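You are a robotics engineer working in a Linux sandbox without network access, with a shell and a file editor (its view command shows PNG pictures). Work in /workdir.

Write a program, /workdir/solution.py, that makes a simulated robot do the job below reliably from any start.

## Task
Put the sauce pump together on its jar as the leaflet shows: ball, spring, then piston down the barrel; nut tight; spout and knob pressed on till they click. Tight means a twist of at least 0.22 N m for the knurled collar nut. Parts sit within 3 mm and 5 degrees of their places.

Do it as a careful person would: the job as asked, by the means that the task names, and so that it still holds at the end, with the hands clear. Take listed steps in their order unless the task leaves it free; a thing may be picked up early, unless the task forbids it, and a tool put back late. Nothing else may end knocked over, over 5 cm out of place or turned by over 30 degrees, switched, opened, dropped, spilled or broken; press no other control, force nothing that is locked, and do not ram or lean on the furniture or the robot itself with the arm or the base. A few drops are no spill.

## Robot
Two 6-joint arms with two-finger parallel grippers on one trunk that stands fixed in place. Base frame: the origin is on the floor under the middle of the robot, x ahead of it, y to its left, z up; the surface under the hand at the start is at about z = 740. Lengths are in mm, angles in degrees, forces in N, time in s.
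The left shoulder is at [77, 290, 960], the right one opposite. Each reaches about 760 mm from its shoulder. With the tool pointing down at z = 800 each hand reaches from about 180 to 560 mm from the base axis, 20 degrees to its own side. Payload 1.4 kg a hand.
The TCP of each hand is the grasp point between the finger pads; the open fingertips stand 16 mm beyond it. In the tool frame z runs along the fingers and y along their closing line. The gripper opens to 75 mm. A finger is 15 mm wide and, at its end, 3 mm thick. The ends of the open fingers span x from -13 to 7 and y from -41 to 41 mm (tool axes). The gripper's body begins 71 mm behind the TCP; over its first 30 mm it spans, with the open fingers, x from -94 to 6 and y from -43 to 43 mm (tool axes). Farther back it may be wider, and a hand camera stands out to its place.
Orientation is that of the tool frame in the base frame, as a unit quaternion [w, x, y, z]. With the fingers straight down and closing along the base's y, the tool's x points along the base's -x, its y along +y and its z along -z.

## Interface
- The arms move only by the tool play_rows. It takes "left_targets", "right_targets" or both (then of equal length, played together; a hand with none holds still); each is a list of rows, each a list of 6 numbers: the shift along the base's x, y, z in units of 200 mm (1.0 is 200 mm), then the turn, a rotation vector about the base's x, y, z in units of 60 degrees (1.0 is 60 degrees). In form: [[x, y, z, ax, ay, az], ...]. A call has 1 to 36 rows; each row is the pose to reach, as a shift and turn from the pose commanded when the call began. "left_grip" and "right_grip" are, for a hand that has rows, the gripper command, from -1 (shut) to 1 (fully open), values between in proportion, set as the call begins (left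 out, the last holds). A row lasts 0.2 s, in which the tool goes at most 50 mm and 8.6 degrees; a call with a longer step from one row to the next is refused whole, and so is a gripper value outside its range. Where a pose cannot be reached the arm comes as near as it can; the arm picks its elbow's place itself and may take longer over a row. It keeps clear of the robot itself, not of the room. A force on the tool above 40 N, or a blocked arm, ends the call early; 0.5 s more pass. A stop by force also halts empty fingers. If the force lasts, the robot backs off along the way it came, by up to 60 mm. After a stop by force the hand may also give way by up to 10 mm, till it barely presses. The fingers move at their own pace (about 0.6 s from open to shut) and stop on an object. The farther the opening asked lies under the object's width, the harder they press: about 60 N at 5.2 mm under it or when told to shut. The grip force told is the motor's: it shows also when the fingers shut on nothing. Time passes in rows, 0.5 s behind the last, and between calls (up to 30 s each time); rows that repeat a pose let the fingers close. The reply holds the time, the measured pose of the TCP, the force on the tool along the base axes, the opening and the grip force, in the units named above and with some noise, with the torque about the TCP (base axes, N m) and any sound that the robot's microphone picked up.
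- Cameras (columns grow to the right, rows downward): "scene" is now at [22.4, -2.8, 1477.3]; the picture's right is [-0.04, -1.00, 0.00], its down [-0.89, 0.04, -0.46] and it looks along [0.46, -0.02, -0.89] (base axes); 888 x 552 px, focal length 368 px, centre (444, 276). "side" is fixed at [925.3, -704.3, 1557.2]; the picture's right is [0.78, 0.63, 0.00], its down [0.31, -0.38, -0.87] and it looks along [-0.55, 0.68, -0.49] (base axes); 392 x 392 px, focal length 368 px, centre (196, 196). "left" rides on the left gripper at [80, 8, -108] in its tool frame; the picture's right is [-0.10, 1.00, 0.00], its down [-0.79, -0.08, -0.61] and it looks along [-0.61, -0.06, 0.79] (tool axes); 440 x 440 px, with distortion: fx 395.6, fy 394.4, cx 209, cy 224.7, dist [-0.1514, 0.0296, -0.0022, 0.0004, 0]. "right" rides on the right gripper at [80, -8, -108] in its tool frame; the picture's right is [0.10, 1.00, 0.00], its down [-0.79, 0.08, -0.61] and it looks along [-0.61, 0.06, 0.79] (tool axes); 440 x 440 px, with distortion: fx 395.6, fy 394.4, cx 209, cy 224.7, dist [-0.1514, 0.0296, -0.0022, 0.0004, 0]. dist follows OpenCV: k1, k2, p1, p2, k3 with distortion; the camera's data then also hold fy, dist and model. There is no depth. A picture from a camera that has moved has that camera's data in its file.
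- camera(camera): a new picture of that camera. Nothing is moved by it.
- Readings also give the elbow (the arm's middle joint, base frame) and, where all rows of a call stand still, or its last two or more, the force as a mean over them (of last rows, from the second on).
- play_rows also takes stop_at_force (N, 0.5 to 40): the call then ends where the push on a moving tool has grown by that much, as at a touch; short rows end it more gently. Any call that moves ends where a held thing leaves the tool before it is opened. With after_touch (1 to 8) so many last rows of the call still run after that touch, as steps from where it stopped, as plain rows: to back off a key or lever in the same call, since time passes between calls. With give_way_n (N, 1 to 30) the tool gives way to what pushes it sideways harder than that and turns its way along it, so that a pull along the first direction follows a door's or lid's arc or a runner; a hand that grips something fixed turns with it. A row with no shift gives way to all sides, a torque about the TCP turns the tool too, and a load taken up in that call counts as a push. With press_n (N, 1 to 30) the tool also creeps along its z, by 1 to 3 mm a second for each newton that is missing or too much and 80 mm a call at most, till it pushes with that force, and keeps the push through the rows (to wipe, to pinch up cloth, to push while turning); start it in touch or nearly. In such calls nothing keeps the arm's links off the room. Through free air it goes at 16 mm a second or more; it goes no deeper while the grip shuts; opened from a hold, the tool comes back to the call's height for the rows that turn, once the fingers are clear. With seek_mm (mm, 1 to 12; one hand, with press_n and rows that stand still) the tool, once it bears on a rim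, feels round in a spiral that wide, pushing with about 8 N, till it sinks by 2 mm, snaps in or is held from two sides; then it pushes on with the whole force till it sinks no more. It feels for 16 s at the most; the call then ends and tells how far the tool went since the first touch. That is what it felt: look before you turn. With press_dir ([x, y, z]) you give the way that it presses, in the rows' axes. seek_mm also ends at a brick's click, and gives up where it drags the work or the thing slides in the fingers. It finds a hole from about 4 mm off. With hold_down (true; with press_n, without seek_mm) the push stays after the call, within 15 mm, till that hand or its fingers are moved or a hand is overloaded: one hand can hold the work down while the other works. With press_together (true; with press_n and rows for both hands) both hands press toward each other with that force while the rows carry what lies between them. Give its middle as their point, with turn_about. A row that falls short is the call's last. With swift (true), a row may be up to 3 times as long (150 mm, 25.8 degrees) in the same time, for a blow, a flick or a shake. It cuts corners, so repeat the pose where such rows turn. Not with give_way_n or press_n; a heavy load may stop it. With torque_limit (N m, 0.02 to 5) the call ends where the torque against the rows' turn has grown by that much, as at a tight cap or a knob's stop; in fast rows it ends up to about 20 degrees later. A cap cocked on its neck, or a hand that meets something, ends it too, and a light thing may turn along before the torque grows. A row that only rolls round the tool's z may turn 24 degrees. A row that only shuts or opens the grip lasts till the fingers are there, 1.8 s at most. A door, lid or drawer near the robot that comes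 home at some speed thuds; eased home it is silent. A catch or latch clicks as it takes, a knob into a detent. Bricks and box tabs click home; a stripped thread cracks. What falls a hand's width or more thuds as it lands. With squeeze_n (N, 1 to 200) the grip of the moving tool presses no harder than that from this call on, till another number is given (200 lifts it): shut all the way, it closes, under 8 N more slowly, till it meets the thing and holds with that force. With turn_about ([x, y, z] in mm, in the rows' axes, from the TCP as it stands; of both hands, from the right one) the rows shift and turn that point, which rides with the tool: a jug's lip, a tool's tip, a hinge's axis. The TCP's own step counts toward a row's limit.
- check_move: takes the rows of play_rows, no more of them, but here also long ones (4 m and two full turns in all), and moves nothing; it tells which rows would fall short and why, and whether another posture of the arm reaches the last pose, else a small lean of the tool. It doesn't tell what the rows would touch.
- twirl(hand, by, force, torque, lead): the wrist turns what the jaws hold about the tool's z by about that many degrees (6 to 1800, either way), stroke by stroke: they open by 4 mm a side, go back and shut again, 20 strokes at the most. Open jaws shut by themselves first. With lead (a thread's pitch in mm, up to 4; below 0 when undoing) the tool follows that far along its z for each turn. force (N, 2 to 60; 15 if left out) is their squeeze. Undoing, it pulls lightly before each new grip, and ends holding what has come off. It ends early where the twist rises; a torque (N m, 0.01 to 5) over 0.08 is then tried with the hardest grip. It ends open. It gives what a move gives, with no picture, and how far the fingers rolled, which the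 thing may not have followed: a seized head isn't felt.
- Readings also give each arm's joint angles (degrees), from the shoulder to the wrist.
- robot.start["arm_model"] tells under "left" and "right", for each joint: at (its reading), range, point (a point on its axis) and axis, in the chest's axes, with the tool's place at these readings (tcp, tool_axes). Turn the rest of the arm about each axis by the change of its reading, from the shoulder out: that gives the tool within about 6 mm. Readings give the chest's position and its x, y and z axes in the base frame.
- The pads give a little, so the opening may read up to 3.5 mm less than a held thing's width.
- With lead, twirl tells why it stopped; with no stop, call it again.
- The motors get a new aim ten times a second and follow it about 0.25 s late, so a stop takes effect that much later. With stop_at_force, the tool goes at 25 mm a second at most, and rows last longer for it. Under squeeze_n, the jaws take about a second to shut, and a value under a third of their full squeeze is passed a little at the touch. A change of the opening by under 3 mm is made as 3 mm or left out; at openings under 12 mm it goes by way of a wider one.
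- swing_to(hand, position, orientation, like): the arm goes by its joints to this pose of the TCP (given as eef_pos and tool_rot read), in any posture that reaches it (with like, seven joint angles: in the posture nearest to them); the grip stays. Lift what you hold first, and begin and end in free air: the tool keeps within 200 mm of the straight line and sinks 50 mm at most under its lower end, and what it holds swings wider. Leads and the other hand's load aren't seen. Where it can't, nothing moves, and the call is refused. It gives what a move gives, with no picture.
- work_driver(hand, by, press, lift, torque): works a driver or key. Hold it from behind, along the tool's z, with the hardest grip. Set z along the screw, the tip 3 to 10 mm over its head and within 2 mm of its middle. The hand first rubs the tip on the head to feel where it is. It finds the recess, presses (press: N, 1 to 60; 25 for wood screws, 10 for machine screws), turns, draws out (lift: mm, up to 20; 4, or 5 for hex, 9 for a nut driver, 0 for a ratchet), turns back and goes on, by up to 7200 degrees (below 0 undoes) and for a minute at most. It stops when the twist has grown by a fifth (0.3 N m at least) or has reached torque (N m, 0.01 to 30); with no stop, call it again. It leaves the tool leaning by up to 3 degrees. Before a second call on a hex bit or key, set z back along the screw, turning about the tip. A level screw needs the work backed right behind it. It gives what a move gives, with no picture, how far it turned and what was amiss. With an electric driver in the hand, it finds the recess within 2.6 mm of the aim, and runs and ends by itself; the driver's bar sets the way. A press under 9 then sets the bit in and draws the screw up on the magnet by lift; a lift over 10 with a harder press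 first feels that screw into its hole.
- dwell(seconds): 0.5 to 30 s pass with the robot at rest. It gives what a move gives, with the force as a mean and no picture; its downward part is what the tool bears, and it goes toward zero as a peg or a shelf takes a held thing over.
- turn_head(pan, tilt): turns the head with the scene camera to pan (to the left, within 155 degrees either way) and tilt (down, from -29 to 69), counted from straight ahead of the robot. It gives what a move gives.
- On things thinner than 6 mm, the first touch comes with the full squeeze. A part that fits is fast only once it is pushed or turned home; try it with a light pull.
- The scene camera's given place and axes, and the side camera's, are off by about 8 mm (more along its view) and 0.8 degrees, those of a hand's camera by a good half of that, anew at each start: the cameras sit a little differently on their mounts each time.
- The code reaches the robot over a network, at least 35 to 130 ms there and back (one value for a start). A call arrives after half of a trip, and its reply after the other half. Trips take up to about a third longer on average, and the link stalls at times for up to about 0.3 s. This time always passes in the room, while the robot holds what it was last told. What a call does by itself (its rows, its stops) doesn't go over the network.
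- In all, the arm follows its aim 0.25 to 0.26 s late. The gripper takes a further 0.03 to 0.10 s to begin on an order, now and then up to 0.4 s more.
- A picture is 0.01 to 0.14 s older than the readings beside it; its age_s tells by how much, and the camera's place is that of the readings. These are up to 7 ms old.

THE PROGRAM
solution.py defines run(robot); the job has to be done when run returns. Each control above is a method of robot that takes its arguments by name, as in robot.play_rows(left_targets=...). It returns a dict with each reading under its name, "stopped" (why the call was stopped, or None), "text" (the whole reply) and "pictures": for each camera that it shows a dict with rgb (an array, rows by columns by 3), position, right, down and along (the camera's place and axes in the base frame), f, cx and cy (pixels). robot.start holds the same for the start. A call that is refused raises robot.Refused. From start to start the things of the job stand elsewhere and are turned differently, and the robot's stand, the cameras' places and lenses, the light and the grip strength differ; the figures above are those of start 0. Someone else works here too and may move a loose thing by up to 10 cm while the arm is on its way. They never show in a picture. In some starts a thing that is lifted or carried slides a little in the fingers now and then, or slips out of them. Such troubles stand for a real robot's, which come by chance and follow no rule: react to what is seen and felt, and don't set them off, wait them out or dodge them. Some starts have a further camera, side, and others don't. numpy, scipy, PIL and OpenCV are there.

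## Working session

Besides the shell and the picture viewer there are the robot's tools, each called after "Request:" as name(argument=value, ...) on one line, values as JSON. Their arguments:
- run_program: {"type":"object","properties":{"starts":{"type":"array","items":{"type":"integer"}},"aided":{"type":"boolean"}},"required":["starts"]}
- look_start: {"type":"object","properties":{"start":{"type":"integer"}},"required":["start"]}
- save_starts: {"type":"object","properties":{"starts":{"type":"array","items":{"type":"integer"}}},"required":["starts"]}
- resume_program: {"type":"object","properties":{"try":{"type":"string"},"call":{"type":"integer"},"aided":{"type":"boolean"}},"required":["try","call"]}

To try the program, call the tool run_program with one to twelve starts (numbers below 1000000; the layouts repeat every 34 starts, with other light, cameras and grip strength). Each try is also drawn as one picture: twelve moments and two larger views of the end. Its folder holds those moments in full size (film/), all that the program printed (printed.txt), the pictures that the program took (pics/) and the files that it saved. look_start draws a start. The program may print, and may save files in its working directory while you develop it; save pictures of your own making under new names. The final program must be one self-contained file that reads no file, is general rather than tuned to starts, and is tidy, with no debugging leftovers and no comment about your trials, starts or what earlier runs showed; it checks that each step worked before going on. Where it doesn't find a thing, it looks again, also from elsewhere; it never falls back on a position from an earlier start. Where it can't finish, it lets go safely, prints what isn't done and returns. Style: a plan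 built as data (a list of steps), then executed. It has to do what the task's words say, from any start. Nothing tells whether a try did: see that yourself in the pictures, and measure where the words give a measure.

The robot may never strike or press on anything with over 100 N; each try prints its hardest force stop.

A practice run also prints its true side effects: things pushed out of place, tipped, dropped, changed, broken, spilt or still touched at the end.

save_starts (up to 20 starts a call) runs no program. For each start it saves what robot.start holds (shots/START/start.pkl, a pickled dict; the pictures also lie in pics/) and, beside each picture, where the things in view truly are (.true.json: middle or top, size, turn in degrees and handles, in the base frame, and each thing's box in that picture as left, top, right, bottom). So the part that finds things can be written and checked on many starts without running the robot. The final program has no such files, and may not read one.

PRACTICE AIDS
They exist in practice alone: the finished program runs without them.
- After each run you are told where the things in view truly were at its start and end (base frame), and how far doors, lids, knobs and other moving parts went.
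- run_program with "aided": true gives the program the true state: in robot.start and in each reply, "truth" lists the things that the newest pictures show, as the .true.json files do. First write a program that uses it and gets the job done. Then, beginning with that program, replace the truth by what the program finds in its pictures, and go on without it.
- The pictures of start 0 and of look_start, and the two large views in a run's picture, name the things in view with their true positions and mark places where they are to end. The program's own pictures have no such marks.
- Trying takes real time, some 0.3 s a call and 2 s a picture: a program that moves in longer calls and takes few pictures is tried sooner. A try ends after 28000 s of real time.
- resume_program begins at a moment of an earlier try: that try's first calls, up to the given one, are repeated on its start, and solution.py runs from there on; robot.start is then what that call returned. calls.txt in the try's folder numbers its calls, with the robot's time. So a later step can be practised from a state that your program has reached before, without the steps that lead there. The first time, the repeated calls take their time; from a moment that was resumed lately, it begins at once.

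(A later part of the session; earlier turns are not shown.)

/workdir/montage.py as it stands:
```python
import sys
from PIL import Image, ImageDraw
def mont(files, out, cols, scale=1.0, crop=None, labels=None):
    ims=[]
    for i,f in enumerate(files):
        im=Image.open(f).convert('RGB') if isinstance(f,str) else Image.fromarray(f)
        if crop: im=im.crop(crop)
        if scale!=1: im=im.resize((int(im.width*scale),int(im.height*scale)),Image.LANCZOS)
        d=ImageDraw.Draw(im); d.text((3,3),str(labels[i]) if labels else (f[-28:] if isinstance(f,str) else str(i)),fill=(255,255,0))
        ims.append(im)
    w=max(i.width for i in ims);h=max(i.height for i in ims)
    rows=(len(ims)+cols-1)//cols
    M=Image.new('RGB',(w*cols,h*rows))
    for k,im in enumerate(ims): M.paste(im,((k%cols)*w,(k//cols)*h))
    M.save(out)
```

Request:
run_program(starts=[249,251,256,260,264,268,270,271,287,297,301,303], aided=false)

```text
start 249: the program ran to its end; ended at 1079 s after 568 calls; force stops 0; side effects: none; picture: runs/041_start249/film.png
truly, at the start (base frame, mm): sauce pump jar middle [356.0, 7.0, 810.0], turned -31.0 degrees; pump lid middle [516.0, 405.0, 766.0], turned -99.0 degrees; pump barrel middle [666.0, 113.0, 758.0], turned 105.0 degrees; steel valve ball middle [370.0, 161.0, 772.0], turned -87.0 degrees; pump spring middle [541.0, 267.0, 782.0], turned 2.0 degrees; pump piston middle [586.0, -82.0, 793.0], turned 133.0 degrees; yellow guide bush middle [485.0, -151.0, 762.0], turned -49.0 degrees; knurled collar nut middle [398.0, -243.0, 765.0], turned -87.0 degrees; pump spout middle [528.0, -315.0, 779.0], turned -67.0 degrees; brown pump knob middle [407.0, -424.0, 758.0], turned -175.0 degrees; green pump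 board middle [459.0, 6.0, 759.0], turned -87.0 degrees
truly, at the end (base frame, mm): sauce pump jar middle [356.0, 7.0, 810.0], turned -31.0 degrees; pump lid middle [356.0, 7.0, 878.0], turned 148.0 degrees; pump barrel middle [355.0, 7.0, 849.0], turned 146.0 degrees; pump spring middle [355.0, 7.0, 850.0], turned -49.0 degrees; pump piston middle [355.0, 7.0, 925.0], turned 153.0 degrees; yellow guide bush middle [355.0, 7.0, 910.0], turned -31.0 degrees; knurled collar nut middle [356.0, 7.0, 898.0], turned -63.0 degrees; pump spout middle [333.0, -29.0, 971.0], turned -31.0 degrees; brown pump knob middle [355.0, 7.0, 993.0], turned -59.0 degrees
lay the lid on the jar: the left arm was stopped: stopped in row 6 (left hand): the held thing left the tool; the commanded pose is now the measured one
slide the bush down the rod: the bush is not where it was
The pump is together.

start 251: the program ran to its end; ended at 1141 s after 601 calls; force stops 0; side effects: none; picture: runs/041_start251/film.png
truly, at the start (base frame, mm): sauce pump jar middle [357.0, 45.0, 810.0], turned -112.0 degrees; pump lid middle [421.0, 435.0, 766.0], turned -174.0 degrees; pump barrel middle [536.0, 13.0, 805.0], turned 152.0 degrees; steel valve ball middle [335.0, 254.0, 772.0], turned -93.0 degrees; pump spring middle [540.0, 204.0, 782.0], turned 107.0 degrees; pump piston middle [205.0, 146.0, 748.0], turned 94.0 degrees; yellow guide bush middle [377.0, -82.0, 762.0], turned 14.0 degrees; knurled collar nut middle [264.0, -337.0, 762.0], turned -160.0 degrees; pump spout middle [441.0, -237.0, 779.0], turned -73.0 degrees; brown pump knob middle [246.0, -168.0, 760.0], turned -36.0 degrees; green pump board middle [407.0, 90.0, 759.0], turned -93.0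 degrees
truly, at the end (base frame, mm): sauce pump jar middle [357.0, 45.0, 810.0], turned -112.0 degrees; pump lid middle [357.0, 46.0, 878.0], turned 67.0 degrees; pump barrel middle [357.0, 45.0, 849.0], turned 141.0 degrees; pump spring middle [356.0, 46.0, 850.0], turned 69.0 degrees; pump piston middle [357.0, 45.0, 925.0], turned 105.0 degrees; yellow guide bush middle [357.0, 45.0, 910.0], turned -10.0 degrees; knurled collar nut middle [357.0, 46.0, 898.0], turned -63.0 degrees; pump spout middle [318.0, 61.0, 971.0], turned -112.0 degrees; brown pump knob middle [357.0, 45.0, 993.0], turned -10.0 degrees
lay the lid on the jar: the lid is not where it was
The pump is together.

start 256: the program ran to its end; ended at 1778 s after 815 calls; force stops 0; side effects: none; picture: runs/041_start256/film.png
truly, at the start (base frame, mm): sauce pump jar middle [403.0, -87.0, 810.0], turned -120.0 degrees; pump lid middle [478.0, 227.0, 766.0], turned -87.0 degrees; pump barrel middle [587.0, 295.0, 805.0], turned -118.0 degrees; steel valve ball middle [405.0, 71.0, 772.0], turned -87.0 degrees; pump spring middle [681.0, 78.0, 751.0], turned -86.0 degrees; pump piston middle [712.0, -271.0, 749.0], turned 76.0 degrees; yellow guide bush middle [473.0, -263.0, 762.0], turned 151.0 degrees; knurled collar nut middle [370.0, -370.0, 765.0], turned -66.0 degrees; pump spout middle [559.0, -406.0, 779.0], turned -67.0 degrees; brown pump knob middle [535.0, -328.0, 760.0], turned 49.0 degrees
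truly, at the end (base frame, mm): sauce pump jar middle [403.0, -87.0, 810.0], turned -120.0 degrees; pump lid middle [403.0, -87.0, 878.0], turned -121.0 degrees; pump barrel middle [404.0, -88.0, 849.0], turned -161.0 degrees; pump spring middle [404.0, -88.0, 850.0], turned -50.0 degrees; pump piston middle [404.0, -87.0, 925.0], turned 168.0 degrees; yellow guide bush middle [404.0, -87.0, 910.0], turned 177.0 degrees; knurled collar nut middle [403.0, -87.0, 898.0], turned -36.0 degrees; pump spout middle [368.0, -66.0, 971.0], turned -120.0 degrees; brown pump knob middle [404.0, -87.0, 993.0], turned 79.0 degrees
lay the lid on the jar: the left arm does not reach
put the spring down the barrel: the spring is not where it was
put the spring down the barrel: the spring is not where it was
put the spring down the barrel: the left arm was stopped: stopped in row 6 (left hand): the held thing left the tool; the commanded pose is now the measured one
put the spring down the barrel: the spring is not where it was
The pump is together.

start 260: the program ran to its end; ended at 1068 s after 558 calls; force stops 0; side effects: none; picture: runs/041_start260/film.png
truly, at the start (base frame, mm): sauce pump jar middle [473.0, 42.0, 810.0], turned 16.0 degrees; pump lid middle [552.0, 354.0, 766.0], turned 149.0 degrees; pump barrel middle [670.0, -193.0, 758.0], turned 83.0 degrees; steel valve ball middle [380.0, 156.0, 772.0], turned -92.0 degrees; pump spring middle [433.0, 151.0, 782.0], turned -165.0 degrees; pump piston middle [599.0, 122.0, 793.0], turned 5.0 degrees; yellow guide bush middle [298.0, 120.0, 757.0], turned 105.0 degrees; knurled collar nut middle [386.0, -258.0, 765.0], turned -12.0 degrees; pump spout middle [495.0, -332.0, 779.0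], turned -72.0 degrees; brown pump knob middle [306.0, -350.0, 760.0], turned -165.0 degrees; green pump board middle [455.0, -6.0, 759.0], turned -92.0 degrees
truly, at the end (base frame, mm): sauce pump jar middle [473.0, 42.0, 810.0], turned 16.0 degrees; pump lid middle [473.0, 42.0, 878.0], turned -165.0 degrees; pump barrel middle [473.0, 42.0, 849.0], turned 127.0 degrees; pump piston middle [473.0, 43.0, 925.0], turned -8.0 degrees; yellow guide bush middle [473.0, 42.0, 910.0], turned -174.0 degrees; knurled collar nut middle [473.0, 42.0, 898.0], turned 10.0 degrees; pump spout middle [484.0, 2.0, 971.0], turned 15.0 degrees; brown pump knob middle [473.0, 43.0, 993.0], turned -96.0 degrees
The pump is together.

start 264: the program ran to its end; ended at 1068 s after 542 calls; force stops 0; side effects: none; picture: runs/041_start264/film.png
truly, at the start (base frame, mm): sauce pump jar middle [305.0, 153.0, 810.0], turned 4.0 degrees; pump lid middle [480.0, 408.0, 766.0], turned -177.0 degrees; pump barrel middle [616.0, 29.0, 759.0], turned 103.0 degrees; steel valve ball middle [318.0, 281.0, 772.0], turned -91.0 degrees; pump spring middle [437.0, 515.0, 782.0], turned 120.0 degrees; pump piston middle [259.0, -28.0, 793.0], turned 36.0 degrees; yellow guide bush middle [536.0, -92.0, 762.0], turned 10.0 degrees; knurled collar nut middle [265.0, -160.0, 765.0], turned 62.0 degrees; pump spout middle [444.0, -204.0, 779.0], turned -71.0 degrees; brown pump knob middle [296.0, -244.0, 760.0], turned -164.0 degrees; green pump board middle [396.0, 121.0, 759.0], turned -91.0 degrees
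truly, at the end (base frame, mm): sauce pump jar middle [305.0, 153.0, 810.0], turned 3.0 degrees; pump lid middle [305.0, 153.0, 878.0], turned -177.0 degrees; pump barrel middle [305.0, 154.0, 849.0], turned 60.0 degrees; pump spring middle [305.0, 154.0, 850.0], turned 54.0 degrees; pump piston middle [304.0, 153.0, 925.0], turned 58.0 degrees; yellow guide bush middle [304.0, 154.0, 910.0], turned 43.0 degrees; knurled collar nut middle [305.0, 153.0, 898.0], turned 87.0 degrees; pump spout middle [307.0, 112.0, 971.0], turned 3.0 degrees; brown pump knob middle [304.0, 153.0, 993.0], turned -131.0 degrees
The pump is together.

start 268: the program ran to its end; ended at 1310 s after 696 calls; force stops 0; side effects: none; picture: runs/041_start268/film.png
truly, at the start (base frame, mm): sauce pump jar middle [450.0, 83.0, 810.0], turned 159.0 degrees; pump lid middle [514.0, 395.0, 766.0], turned -6.0 degrees; pump barrel middle [529.0, 247.0, 805.0], turned -127.0 degrees; steel valve ball middle [415.0, 210.0, 772.0], turned -90.0 degrees; pump spring middle [346.0, -1.0, 782.0], turned 175.0 degrees; pump piston middle [712.0, -81.0, 749.0], turned -97.0 degrees; yellow guide bush middle [533.0, -46.0, 762.0], turned -19.0 degrees; knurled collar nut middle [433.0, -367.0, 765.0], turned -174.0 degrees; pump spout middle [546.0, -274.0, 779.0], turned -70.0 degrees; brown pump knob middle [363.0, -233.0, 760.0], turned -116.0 degrees; green pump board middle [495.0, 50.0, 759.0], turned -90.0 degrees
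truly, at the end (base frame, mm): sauce pump jar middle [450.0, 83.0, 810.0], turned 159.0 degrees; pump lid middle [450.0, 83.0, 878.0], turned -22.0 degrees; pump barrel middle [450.0, 82.0, 849.0], turned -136.0 degrees; pump spring middle [451.0, 82.0, 850.0], turned 133.0 degrees; pump piston middle [450.0, 83.0, 925.0], turned 29.0 degrees; yellow guide bush middle [450.0, 82.0, 910.0], turned -45.0 degrees; knurled collar nut middle [450.0, 83.0, 898.0], turned -130.0 degrees; pump spout middle [465.0, 122.0, 971.0], turned 159.0 degrees; brown pump knob middle [450.0, 83.0, 993.0], turned -83.0 degrees
hang the barrel in the lid: the left arm was stopped: stopped in row 6 (left hand): the held thing left the tool; the commanded pose is now the measured one
press the spout on, over the label: the left arm was stopped: stopped in row 6 (left hand): the held thing left the tool; the commanded pose is now the measured one
The pump is together.

start 270: the program ran to its end; ended at 1161 s after 603 calls; force stops 0; side effects: none; picture: runs/041_start270/film.png
truly, at the start (base frame, mm): sauce pump jar middle [476.0, 50.0, 810.0], turned -177.0 degrees; pump lid middle [449.0, 468.0, 766.0], turned 124.0 degrees; pump barrel middle [505.0, 296.0, 805.0], turned 147.0 degrees; steel valve ball middle [315.0, 260.0, 772.0], turned -90.0 degrees; pump spring middle [366.0, 352.0, 782.0], turned -69.0 degrees; pump piston middle [611.0, 184.0, 749.0], turned -93.0 degrees; yellow guide bush middle [231.0, 200.0, 756.0], turned 159.0 degrees; knurled collar nut middle [372.0, -141.0, 765.0], turned 160.0 degrees; pump spout middle [446.0, -224.0, 779.0], turned -70.0 degrees; brown pump knob middle [265.0, -331.0, 756.0], turned 123.0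 degrees; green pump board middle [395.0, 100.0, 759.0], turned -90.0 degrees; sauce pump leaflet middle [670.0, 422.0, 873.0], turned -91.0 degrees
truly, at the end (base frame, mm): sauce pump jar middle [476.0, 50.0, 810.0], turned -177.0 degrees; pump lid middle [476.0, 50.0, 878.0], turned 2.0 degrees; pump barrel middle [476.0, 49.0, 849.0], turned -168.0 degrees; pump spring middle [477.0, 49.0, 850.0], turned -107.0 degrees; pump piston middle [476.0, 49.0, 925.0], turned -103.0 degrees; yellow guide bush middle [476.0, 49.0, 910.0], turned 27.0 degrees; knurled collar nut middle [476.0, 50.0, 898.0], turned 169.0 degrees; pump spout middle [474.0, 91.0, 971.0], turned -177.0 degrees; brown pump knob middle [476.0, 49.0, 993.0], turned -108.0 degrees
The pump is together.

start 271: the program ran to its end; ended at 1067 s after 546 calls; force stops 0; side effects: none; picture: runs/041_start271/film.png
truly, at the start (base frame, mm): sauce pump jar middle [352.0, 85.0, 810.0], turned -94.0 degrees; pump lid middle [519.0, 389.0, 766.0], turned -82.0 degrees; pump barrel middle [507.0, -7.0, 805.0], turned -136.0 degrees; steel valve ball middle [353.0, 247.0, 772.0], turned -88.0 degrees; pump spring middle [381.0, 303.0, 782.0], turned 107.0 degrees; pump piston middle [665.0, -36.0, 749.0], turned -111.0 degrees; yellow guide bush middle [297.0, -64.0, 762.0], turned -105.0 degrees; knurled collar nut middle [455.0, -151.0, 765.0], turned -159.0 degrees; pump spout middle [501.0, -233.0, 779.0], turned -68.0 degrees; brown pump knob middle [466.0, -315.0, 760.0], turned 8.0 degrees; green pump board middle [439.0, 90.0, 759.0], turned -88.0 degrees
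truly, at the end (base frame, mm): sauce pump jar middle [352.0, 85.0, 810.0], turned -94.0 degrees; pump lid middle [352.0, 85.0, 878.0], turned -94.0 degrees; pump barrel middle [352.0, 86.0, 849.0], turned -141.0 degrees; pump spring middle [352.0, 85.0, 850.0], turned 67.0 degrees; pump piston middle [352.0, 86.0, 925.0], turned 39.0 degrees; yellow guide bush middle [352.0, 86.0, 910.0], turned -82.0 degrees; knurled collar nut middle [352.0, 85.0, 898.0], turned 175.0 degrees; pump spout middle [310.0, 88.0, 971.0], turned -93.0 degrees; brown pump knob middle [352.0, 86.0, 993.0], turned 64.0 degrees
set the nut on the lid's neck: the nut is not where it was
The pump is together.

start 287: the program ran to its end; ended at 1099 s after 576 calls; force stops 0; side effects: none; picture: runs/041_start287/film.png
truly, at the start (base frame, mm): sauce pump jar middle [430.0, 116.0, 810.0], turned 180.0 degrees; pump lid middle [376.0, 522.0, 766.0], turned -169.0 degrees; pump barrel middle [221.0, 226.0, 805.0], turned 39.0 degrees; steel valve ball middle [260.0, 306.0, 772.0], turned -87.0 degrees; pump spring middle [483.0, 318.0, 782.0], turned 108.0 degrees; pump piston middle [471.0, -68.0, 793.0], turned 145.0 degrees; yellow guide bush middle [317.0, 285.0, 762.0], turned -151.0 degrees; knurled collar nut middle [221.0, -133.0, 765.0], turned -143.0 degrees; pump spout middle [419.0, -169.0, 779.0], turned -67.0 degrees; brown pump knob middle [457.0, -230.0, 760.0], turned -87.0 degrees; green pump board middle [349.0, 151.0, 759.0], turned -87.0 degrees
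truly, at the end (base frame, mm): sauce pump jar middle [430.0, 116.0, 810.0], turned 180.0 degrees; pump lid middle [430.0, 116.0, 878.0], turned 179.0 degrees; pump barrel middle [430.0, 116.0, 849.0], turned 7.0 degrees; pump spring middle [430.0, 116.0, 850.0], turned 77.0 degrees; pump piston middle [430.0, 116.0, 925.0], turned 149.0 degrees; yellow guide bush middle [430.0, 116.0, 910.0], turned 177.0 degrees; knurled collar nut middle [430.0, 116.0, 898.0], turned -27.0 degrees; pump spout middle [430.0, 158.0, 971.0], turned -179.0 degrees; brown pump knob middle [430.0, 116.0, 993.0], turned -57.0 degrees
The pump is together.

start 297: the program ran to its end; ended at 1069 s after 569 calls; force stops 0; side effects: none; picture: runs/041_start297/film.png
truly, at the start (base frame, mm): sauce pump jar middle [466.0, 106.0, 810.0], turned -98.0 degrees; pump lid middle [435.0, 422.0, 766.0], turned -73.0 degrees; pump barrel middle [434.0, -87.0, 805.0], turned -84.0 degrees; steel valve ball middle [316.0, 198.0, 772.0], turned -87.0 degrees; pump spring middle [262.0, 283.0, 782.0], turned 142.0 degrees; pump piston middle [317.0, -156.0, 793.0], turned 164.0 degrees; yellow guide bush middle [536.0, -18.0, 762.0], turned -179.0 degrees; knurled collar nut middle [538.0, -188.0, 765.0], turned -87.0 degrees; pump spout middle [469.0, -279.0, 779.0], turned -67.0 degrees; brown pump knob middle [363.0, -268.0, 760.0], turned 22.0 degrees; green pump board middle [403.0, 42.0, 759.0], turned -87.0 degrees
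truly, at the end (base frame, mm): sauce pump jar middle [466.0, 106.0, 810.0], turned -98.0 degrees; pump lid middle [466.0, 106.0, 878.0], turned -99.0 degrees; pump barrel middle [467.0, 106.0, 849.0], turned -58.0 degrees; pump spring middle [467.0, 106.0, 850.0], turned 89.0 degrees; pump piston middle [466.0, 105.0, 925.0], turned -155.0 degrees; yellow guide bush middle [466.0, 106.0, 910.0], turned -179.0 degrees; knurled collar nut middle [466.0, 106.0, 898.0], turned -78.0 degrees; pump spout middle [424.0, 112.0, 971.0], turned -99.0 degrees; brown pump knob middle [466.0, 105.0, 993.0], turned 62.0 degrees
slide the bush down the rod: the bush is not where it was
The pump is together.

start 301: the program ran to its end; ended at 893 s after 406 calls; force stops 0; side effects: none; picture: runs/041_start301/film.png
truly, at the start (base frame, mm): sauce pump jar middle [386.0, 19.0, 810.0], turned 38.0 degrees; pump lid middle [452.0, 335.0, 766.0], turned 60.0 degrees; pump barrel middle [203.0, 188.0, 805.0], turned 140.0 degrees; steel valve ball middle [268.0, 230.0, 772.0], turned -89.0 degrees; pump spring middle [200.0, 82.0, 782.0], turned 15.0 degrees; pump piston middle [495.0, 105.0, 793.0], turned -71.0 degrees; yellow guide bush middle [320.0, 223.0, 762.0], turned 93.0 degrees; knurled collar nut middle [233.0, -211.0, 765.0], turned -61.0 degrees; pump spout middle [403.0, -253.0, 779.0], turned -69.0 degrees; brown pump knob middle [451.0, -320.0, 760.0], turned 96.0 degrees; green pump board middle [349.0, 71.0, 759.0], turned -89.0 degrees
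truly, at the end (base frame, mm): sauce pump jar middle [386.0, 19.0, 810.0], turned 38.0 degrees; pump lid middle [386.0, 18.0, 878.0], turned 38.0 degrees; pump barrel middle [386.0, 18.0, 849.0], turned 136.0 degrees; pump spring middle [385.0, 17.0, 850.0], turned -125.0 degrees; pump piston middle [602.0, 137.0, 749.0], turned 76.0 degrees; yellow guide bush middle [320.0, 223.0, 762.0], turned 93.0 degrees; knurled collar nut middle [233.0, -211.0, 765.0], turned -61.0 degrees; pump spout middle [403.0, -253.0, 779.0], turned -69.0 degrees; brown pump knob middle [451.0, -320.0, 760.0], turned 96.0 degrees
lay the lid on the jar: the left arm was stopped: stopped in row 7 (left hand): the held thing left the tool; the commanded pose is now the measured one
put the piston down the barrel: no grasp takes the piston to its place
put the piston down the barrel: no grasp takes the piston to its place
put the piston down the barrel: no grasp takes the piston to its place
put the piston down the barrel: no grasp takes the piston to its place
put the piston down the barrel: no grasp takes the piston to its place
put the piston down the barrel: no grasp takes the piston to its place
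put the piston down the barrel: no grasp takes the piston to its place
put the piston down the barrel: no grasp takes the piston to its place
not done: put the piston down the barrel; slide the bush down the rod; set the nut on the lid's neck; screw the nut tight; press the spout on, over the label; press the knob on; take the hands away

start 303: the program ran to its end; ended at 948 s after 508 calls; force stops 0; side effects: none; picture: runs/041_start303/film.png
truly, at the start (base frame, mm): sauce pump jar middle [356.0, -46.0, 810.0], turned -66.0 degrees; pump lid middle [506.0, 277.0, 766.0], turned 51.0 degrees; pump barrel middle [278.0, 206.0, 805.0], turned 120.0 degrees; steel valve ball middle [327.0, 147.0, 772.0], turned -89.0 degrees; pump spring middle [353.0, 273.0, 782.0], turned -16.0 degrees; pump piston middle [510.0, -129.0, 793.0], turned 165.0 degrees; yellow guide bush middle [394.0, 149.0, 762.0], turned -81.0 degrees; knurled collar nut middle [348.0, -298.0, 765.0], turned -77.0 degrees; pump spout middle [467.0, -335.0, 779.0], turned -69.0 degrees; brown pump knob middle [420.0, -241.0, 760.0], turned -16.0 degrees; green pump board middle [410.0, -11.0, 759.0], turned -89.0 degrees
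truly, at the end (base frame, mm): sauce pump jar middle [356.0, -46.0, 810.0], turned -66.0 degrees; pump lid middle [356.0, -47.0, 878.0], turned -67.0 degrees; pump barrel middle [356.0, -47.0, 849.0], turned 91.0 degrees; pump spring middle [356.0, -48.0, 850.0], turned -61.0 degrees; pump piston middle [356.0, -47.0, 925.0], turned 172.0 degrees; yellow guide bush middle [356.0, -47.0, 910.0], turned -107.0 degrees; knurled collar nut middle [356.0, -47.0, 898.0], turned -52.0 degrees; pump spout middle [317.0, -63.0, 971.0], turned -68.0 degrees; brown pump knob middle [356.0, -47.0, 993.0], turned 6.0 degrees
The pump is together.
```

View /workdir/runs/041_start301/film.png

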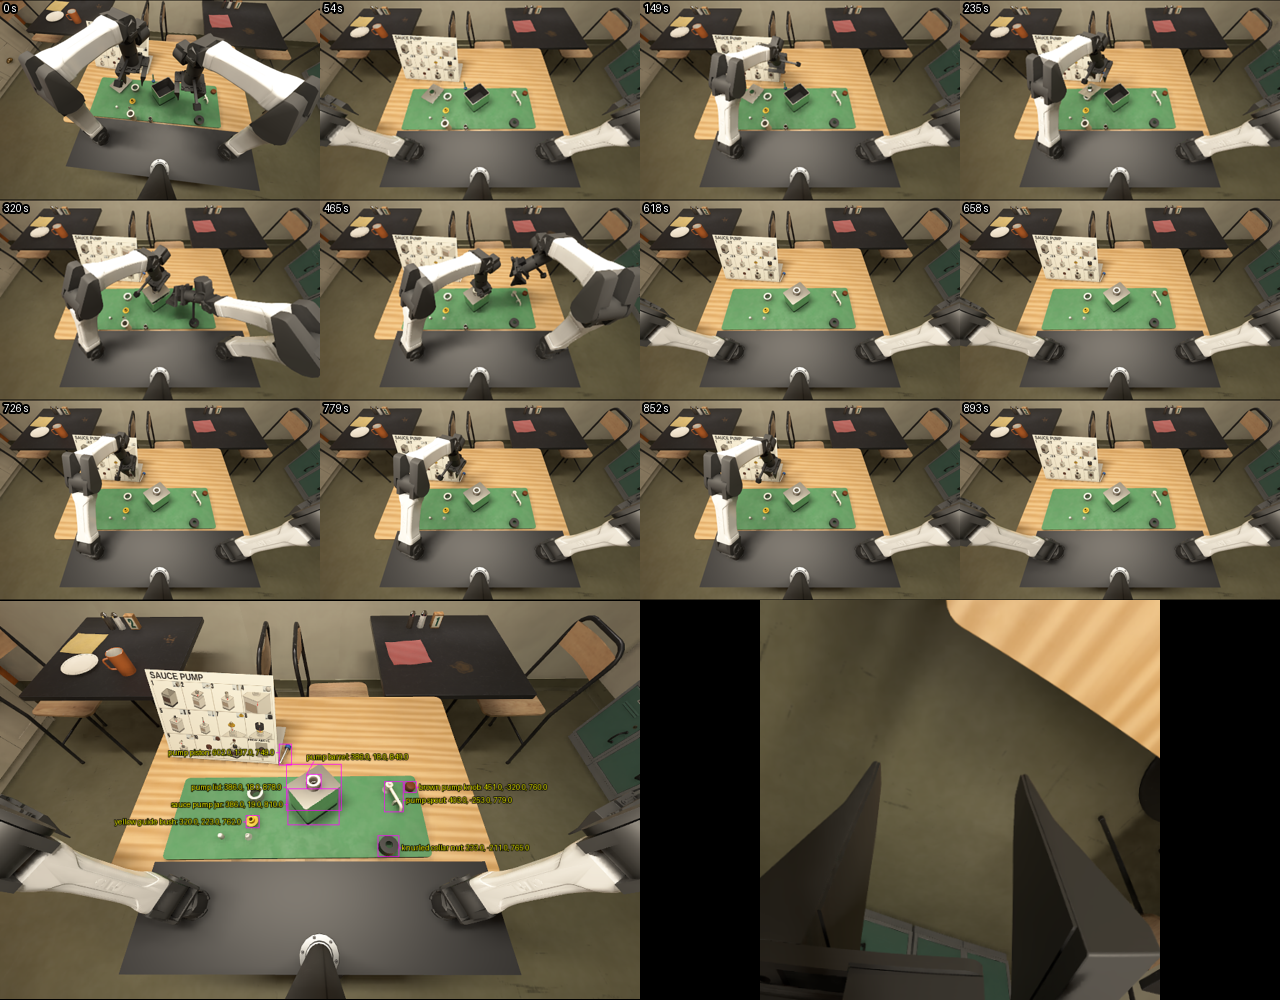

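```bash
cd /workdir; ls runs/041_start301/pics | grep png | tr '\n' ' '; grep -n -i -E "thud|heard|stopp" runs/041_start301/calls.txt | head -20; head -5 runs/041_start301/calls.txt
```

```text
000_left.png 000_right.png 000_scene.png 000_side.png 007_scene.png 011_left.png 015_left.png 021_right.png 025_right.png 028_right.png 032_right.png 038_left.png 042_left.png 046_left.png 050_left.png 054_left.png 058_left.png 061_left.png 062_left.png 067_left.png 071_left.png 074_left.png 079_scene.png 084_left.png 085_left.png 092_left.png 096_left.png 101_left.png 105_left.png 112_left.png 113_scene.png 117_left.png 119_left.png 125_left.png 133_scene.png 136_scene.png 137_scene.png 140_left.png 144_left.png 147_scene.png 150_left.png 154_left.png 158_left.png 160_left.png 169_left.png 177_left.png 178_right.png 184_left.png 185_right.png 191_left.png 192_right.png 193_scene.png 201_right.png 203_right.png 211_right.png 218_right.png 219_left.png 225_right.png 226_left.png 236_right.png 237_left.png 238_scene.png 245_left.png 247_left.png 251_left.png 259_left.png 260_right.png 267_left.png 268_right.png 270_left.png 271_right.png 275_scene.png 283_left.png 285_left.png 290_left.png 298_left.png 299_right.png 304_left.png 305_right.png 309_left.png 310_right.png 316_left.png 317_right.png 324_left.png 325_right.png 332_left.png 333_scene.png 336_scene.png 343_scene.png 344_scene.png 347_left.png 350_left.png 353_left.png 357_scene.png 360_scene.png 361_scene.png 364_left.png 367_left.png 370_scene.png 373_scene.png 374_scene.png 377_left.png 380_left.png 383_scene.png 386_scene.png 387_scene.png 390_left.png 393_left.png 396_left.png 399_left.png 403_scene.png 406_scene.png 407_scene.png 410_left.png 413_left.png 416_left.png 419_scene.png 422_scene.png 423_scene.png 426_left.png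 429_left.png 432_scene.png 435_scene.png 436_scene.png 439_left.png 442_left.png 1 0.1 s check_move
2 3.7 s play_rows
3 3.8 s check_move
4 7.8 s play_rows
5 9.0 s turn_head
```

```bash
cd /workdir && python3 -c "
from montage import mont
d='runs/041_start301/pics/'
fs=[d+'%03d_scene.png'%i for i in (7,79,113,133,136,147,193,238,275,333,336,436)]
mont(fs,'v/m1.png',4,1.3,crop=(190,130,560,370))
fs=[d+'%03d_left.png'%i for i in (117,119,125,140,144,347,350,353)]
mont(fs,'v/m2.png',4,1.0)
"
```

```text
(no output)
```

View /workdir/v/m1.png

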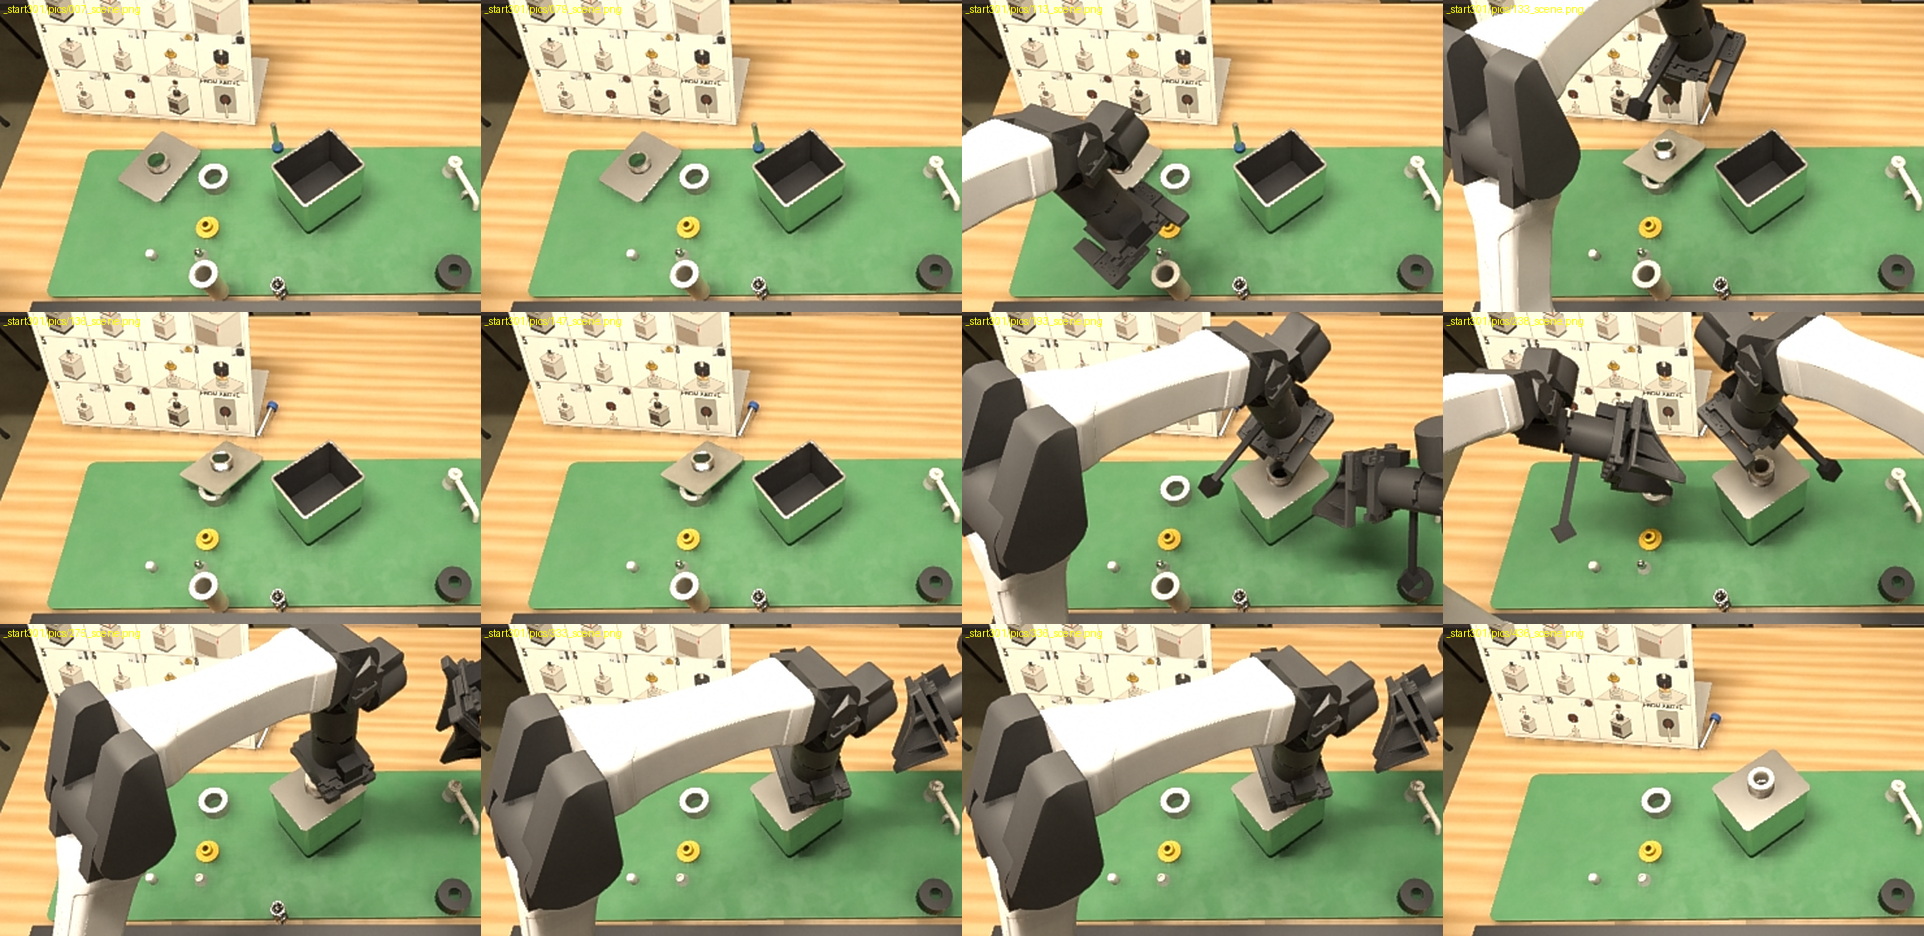

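View /workdir/v/m2.png

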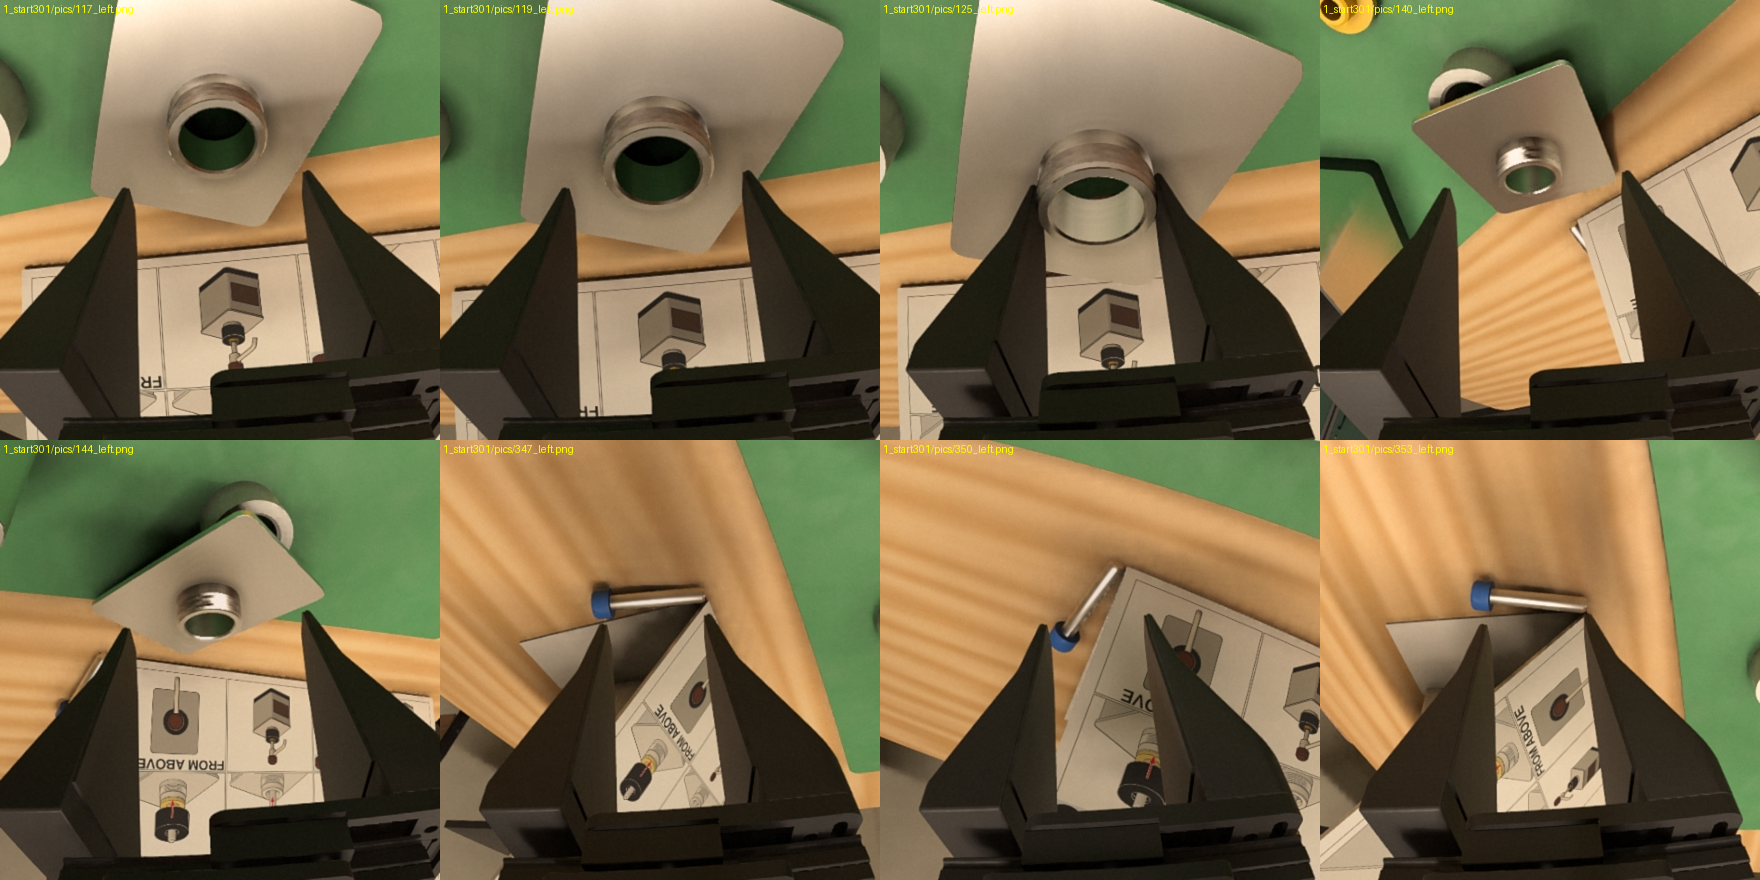

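```bash
cd /workdir && cp solution.py v/final_run041.py && cat dev/p14.py && cat dev/hooks.py
```

```text
# fault injection: parts fall during their first lift
LIMIT=520
_pick=Hands.pick; DROP=[None]
def pick(s,name,grasp,lift):
    if DROP[0] is None:
        k=int(abs(TRUTH['jar']['centre'][0])+abs(TRUTH['jar']['centre'][1]))%2
        DROP[0]={'spout'}|({'ball','piston','nut'} if k else {'spring','bush','knob'}); note('WILL DROP',DROP[0])
    if name not in DROP[0]: return _pick(s,name,grasp,lift)
    _rise=s.rig.rise
    def rise(hand,height,*a,**k):
        del s.rig.rise; DROP[0].discard(name); _rise(hand,24); o=s.rig.opening[hand]; s.rig.set_gap(hand,min(grasp.hold.width+12,OPEN)); s.rig.opening[hand]=o
        note('DROPPED',name); raise Failed('INJECTED drop')
    s.rig.rise=rise
    try: _pick(s,name,grasp,lift)
    finally: s.rig.__dict__.pop('rise',None)
Hands.pick=pick

# ---- dev hooks
import time,pickle,traceback
np.set_printoptions(precision=1,suppress=True,linewidth=200)
SH={'sauce pump jar':'jar','pump lid':'lid','pump barrel':'barrel','steel valve ball':'ball','pump spring':'spring','pump piston':'piston','yellow guide bush':'bush','knurled collar nut':'nut','pump spout':'spout','brown pump knob':'knob','green pump board':'board','sauce pump leaflet':'leaflet'}
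LOG=open('log.txt','w'); TRUTH={}; NPIC=[0]; NCALL=[0]; T0=time.time(); STEP0=[0]; LIMIT=330
def note(*a):
    _print('[%d]'%NCALL[0],*[round(float(x),2) if isinstance(x,(float,np.floating)) else x for x in a],file=LOG,flush=True)
_print=print
def print(*a,**k):
    note('PRINT',*a); _print(*a,**k)
class Spy:
    def __init__(s,robot): s.r=robot; s.start=robot.start; s.Refused=robot.Refused; s.see(robot.start)
    def see(s,r):
        for t in r.get('truth') or []: TRUTH[SH.get(t['name'],t['name'])]=t
    def __getattr__(s,n):
        def f(**k):
            if NCALL[0]-STEP0[0]>LIMIT: raise RuntimeError('watchdog')
            NCALL[0]+=1; r=getattr(s.r,n)(**k); s.see(r)
            if n=='check_move' and 'fall short' in r['text']: note('CHECK',r['text'][:160].replace('\n',' '))
            if n not in('camera','check_move','turn_head'):
                if r.get('stopped') or n!='play_rows' or 'out of reach' in r['text'] or 'sound' in r['text'] or 'hear' in r['text']:
                    note('REPLY',n,r.get('stopped'),' | '.join(l for l in r['text'].split('\n') if not l.startswith(('left_','right_','chest','head','time_s','stops so','left joints','right joints')))[:300])
            return r
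        return f
PEND=[None]
def flush():
    if PEND[0] is None: return
    im,name,txt=PEND[0]; PEND[0]=None
    if 'scene' not in name: im=np.ascontiguousarray(im[::-1,::-1])
    cv2.imwrite(name,im[...,::-1],[cv2.IMWRITE_JPEG_QUALITY,80])
_shoot=Eyes.shoot
def shoot(s,camera):
    flush(); NPIC[0]+=1; PEND[0]=None; pic=_shoot(s,camera); b=s.belief
    with open('rec.pkl','ab') as f: pickle.dump(dict(n=NPIC[0],camera=camera,keys=b.keys,value=b.value,holder=b.holder,links=b.links,motors=b.motors,P=b.P.astype(np.float32),sure=s.sure,gain=pic.gain,gaps={h:s.rig.gap(h) for h in BASES}),f)
    im=cv2.resize((255*(pic.rgb/255)**.75).astype(np.uint8),None,fx=2,fy=2,interpolation=cv2.INTER_CUBIC)
    m=cv2.resize((pic.clear<9e3).astype(np.uint8),None,fx=2,fy=2,interpolation=cv2.INTER_NEAREST); im[(m>0)&(cv2.erode(m,np.ones((3,3)))==0)]=(0,255,255)
    PEND[0]=(im,'o%03d_%s.jpg'%(NPIC[0],camera),[]); return pic
Eyes.shoot=shoot
_track=Eyes.track
def track(s,pic,names,*a,**k):
    fits=_track(s,pic,names,*a,**k); b=s.belief
    if a and a[0]>1: return fits
    if fits: note('pic',NPIC[0],pic.camera,' '.join('%s%s %.2f/%.0f'%('' if f.accepted else '!',n,f.matched,f.surprise) for n,f in fits.items()))
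    for n,f in fits.items():
        v=View(pic,SHAPES[n],b.relative(n,pic.camera)[0],s.hiders(n,pic.camera))
        if len(v.rows)==0 or PEND[0] is None: continue
        P_,uv,_=v.lines(v.T)
        for u in uv[pic.shows(uv,P_[:,2])]: cv2.circle(PEND[0][0],tuple(np.rint((u+.5)*2-.5).astype(int).tolist()),1,(255,0,255) if f.accepted else (255,0,0),-1)
    return fits
Eyes.track=track
def tell(b,names):
    for n in names:
        if n in TRUTH and n in b.value: t=TRUTH[n]; T=b.where(n); note('TRUTH',n,t['centre'],t['foot_top_z'],'yaw',t['yaw'],'tilt',t.get('tilt'),'belief',place_of(T,SHAPES[n].middle),T[2,3],heading(T[:3,0])+90,tilt_of(T))
def checkpoint(job,k):
    rig=job.rig; r,pic=rig.robot,job.eyes.picture; rig.robot=job.eyes.picture=None
    rig.reply={a:v for a,v in rig.reply.items() if a not in('pictures','truth')}
    D=lambda o,skip:{a:v for a,v in o.__dict__.items() if a not in skip}
    links=('rig','belief','space','eyes','planner','scout','finder','robot')
    S={a:D(o,links) for a,o in dict(job=job,rig=rig,belief=job.belief,eyes=job.eyes,scout=job.scout,space=job.space).items()}
    S['job']={**S['job'],'fitted':list(job.fitted),'held':None,'grasp':None,'pressing':None}
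    pickle.dump((k,NPIC[0],S),open('cp%02d_%d.pkl'%(k,NCALL[0]),'wb')); rig.robot=r; job.eyes.picture=pic
def restore(robot,f):
    NCALL[0]=int(f.split('_')[-1][:-4]); spy=Spy(robot); spy.start=pickle.load(open('/workdir/shots/%d/start.pkl'%(int(f.split('start')[1].split('/')[0])%34),'rb'))
    job=Job(spy); k,NPIC[0],S=pickle.load(open(f,'rb'))
    for a,o in dict(job=job,rig=job.rig,belief=job.belief,eyes=job.eyes,scout=job.scout,space=job.space).items(): o.__dict__.update(S[a])
    job.fitted={s.part:s.seat for s in PLAN[:k] if s.part}
    return job,k
RESUME=None; UNTIL=UNTIL2=99
def run(robot):
    res=RESUME and robot.start['time_s']>3
    job,k=restore(robot,RESUME) if res else (Job(Spy(robot)),0)
    try:
        for number,step in enumerate(PLAN):
            if number<k or number>=(UNTIL2 if res else UNTIL): continue
            STEP0[0]=NCALL[0]; note('#### STEP',number,step.text,'t',job.rig.reply['time_s'],'real',round(time.time()-T0))
            if not carry_out(job,step):
                job.give_up(); print('not done: from',step.text); return
            tell(job.belief,[step.part] if step.part else PARTS if number==0 else [])
            checkpoint(job,number+1)
        print('The pump is together.' if number<UNTIL or res else 'stopped early')
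    except Exception:
        note('CRASH',traceback.format_exc()[-900:]); _print('CRASH')
    finally: flush(); note('END t',job.rig.reply['time_s'],'real',round(time.time()-T0))
```

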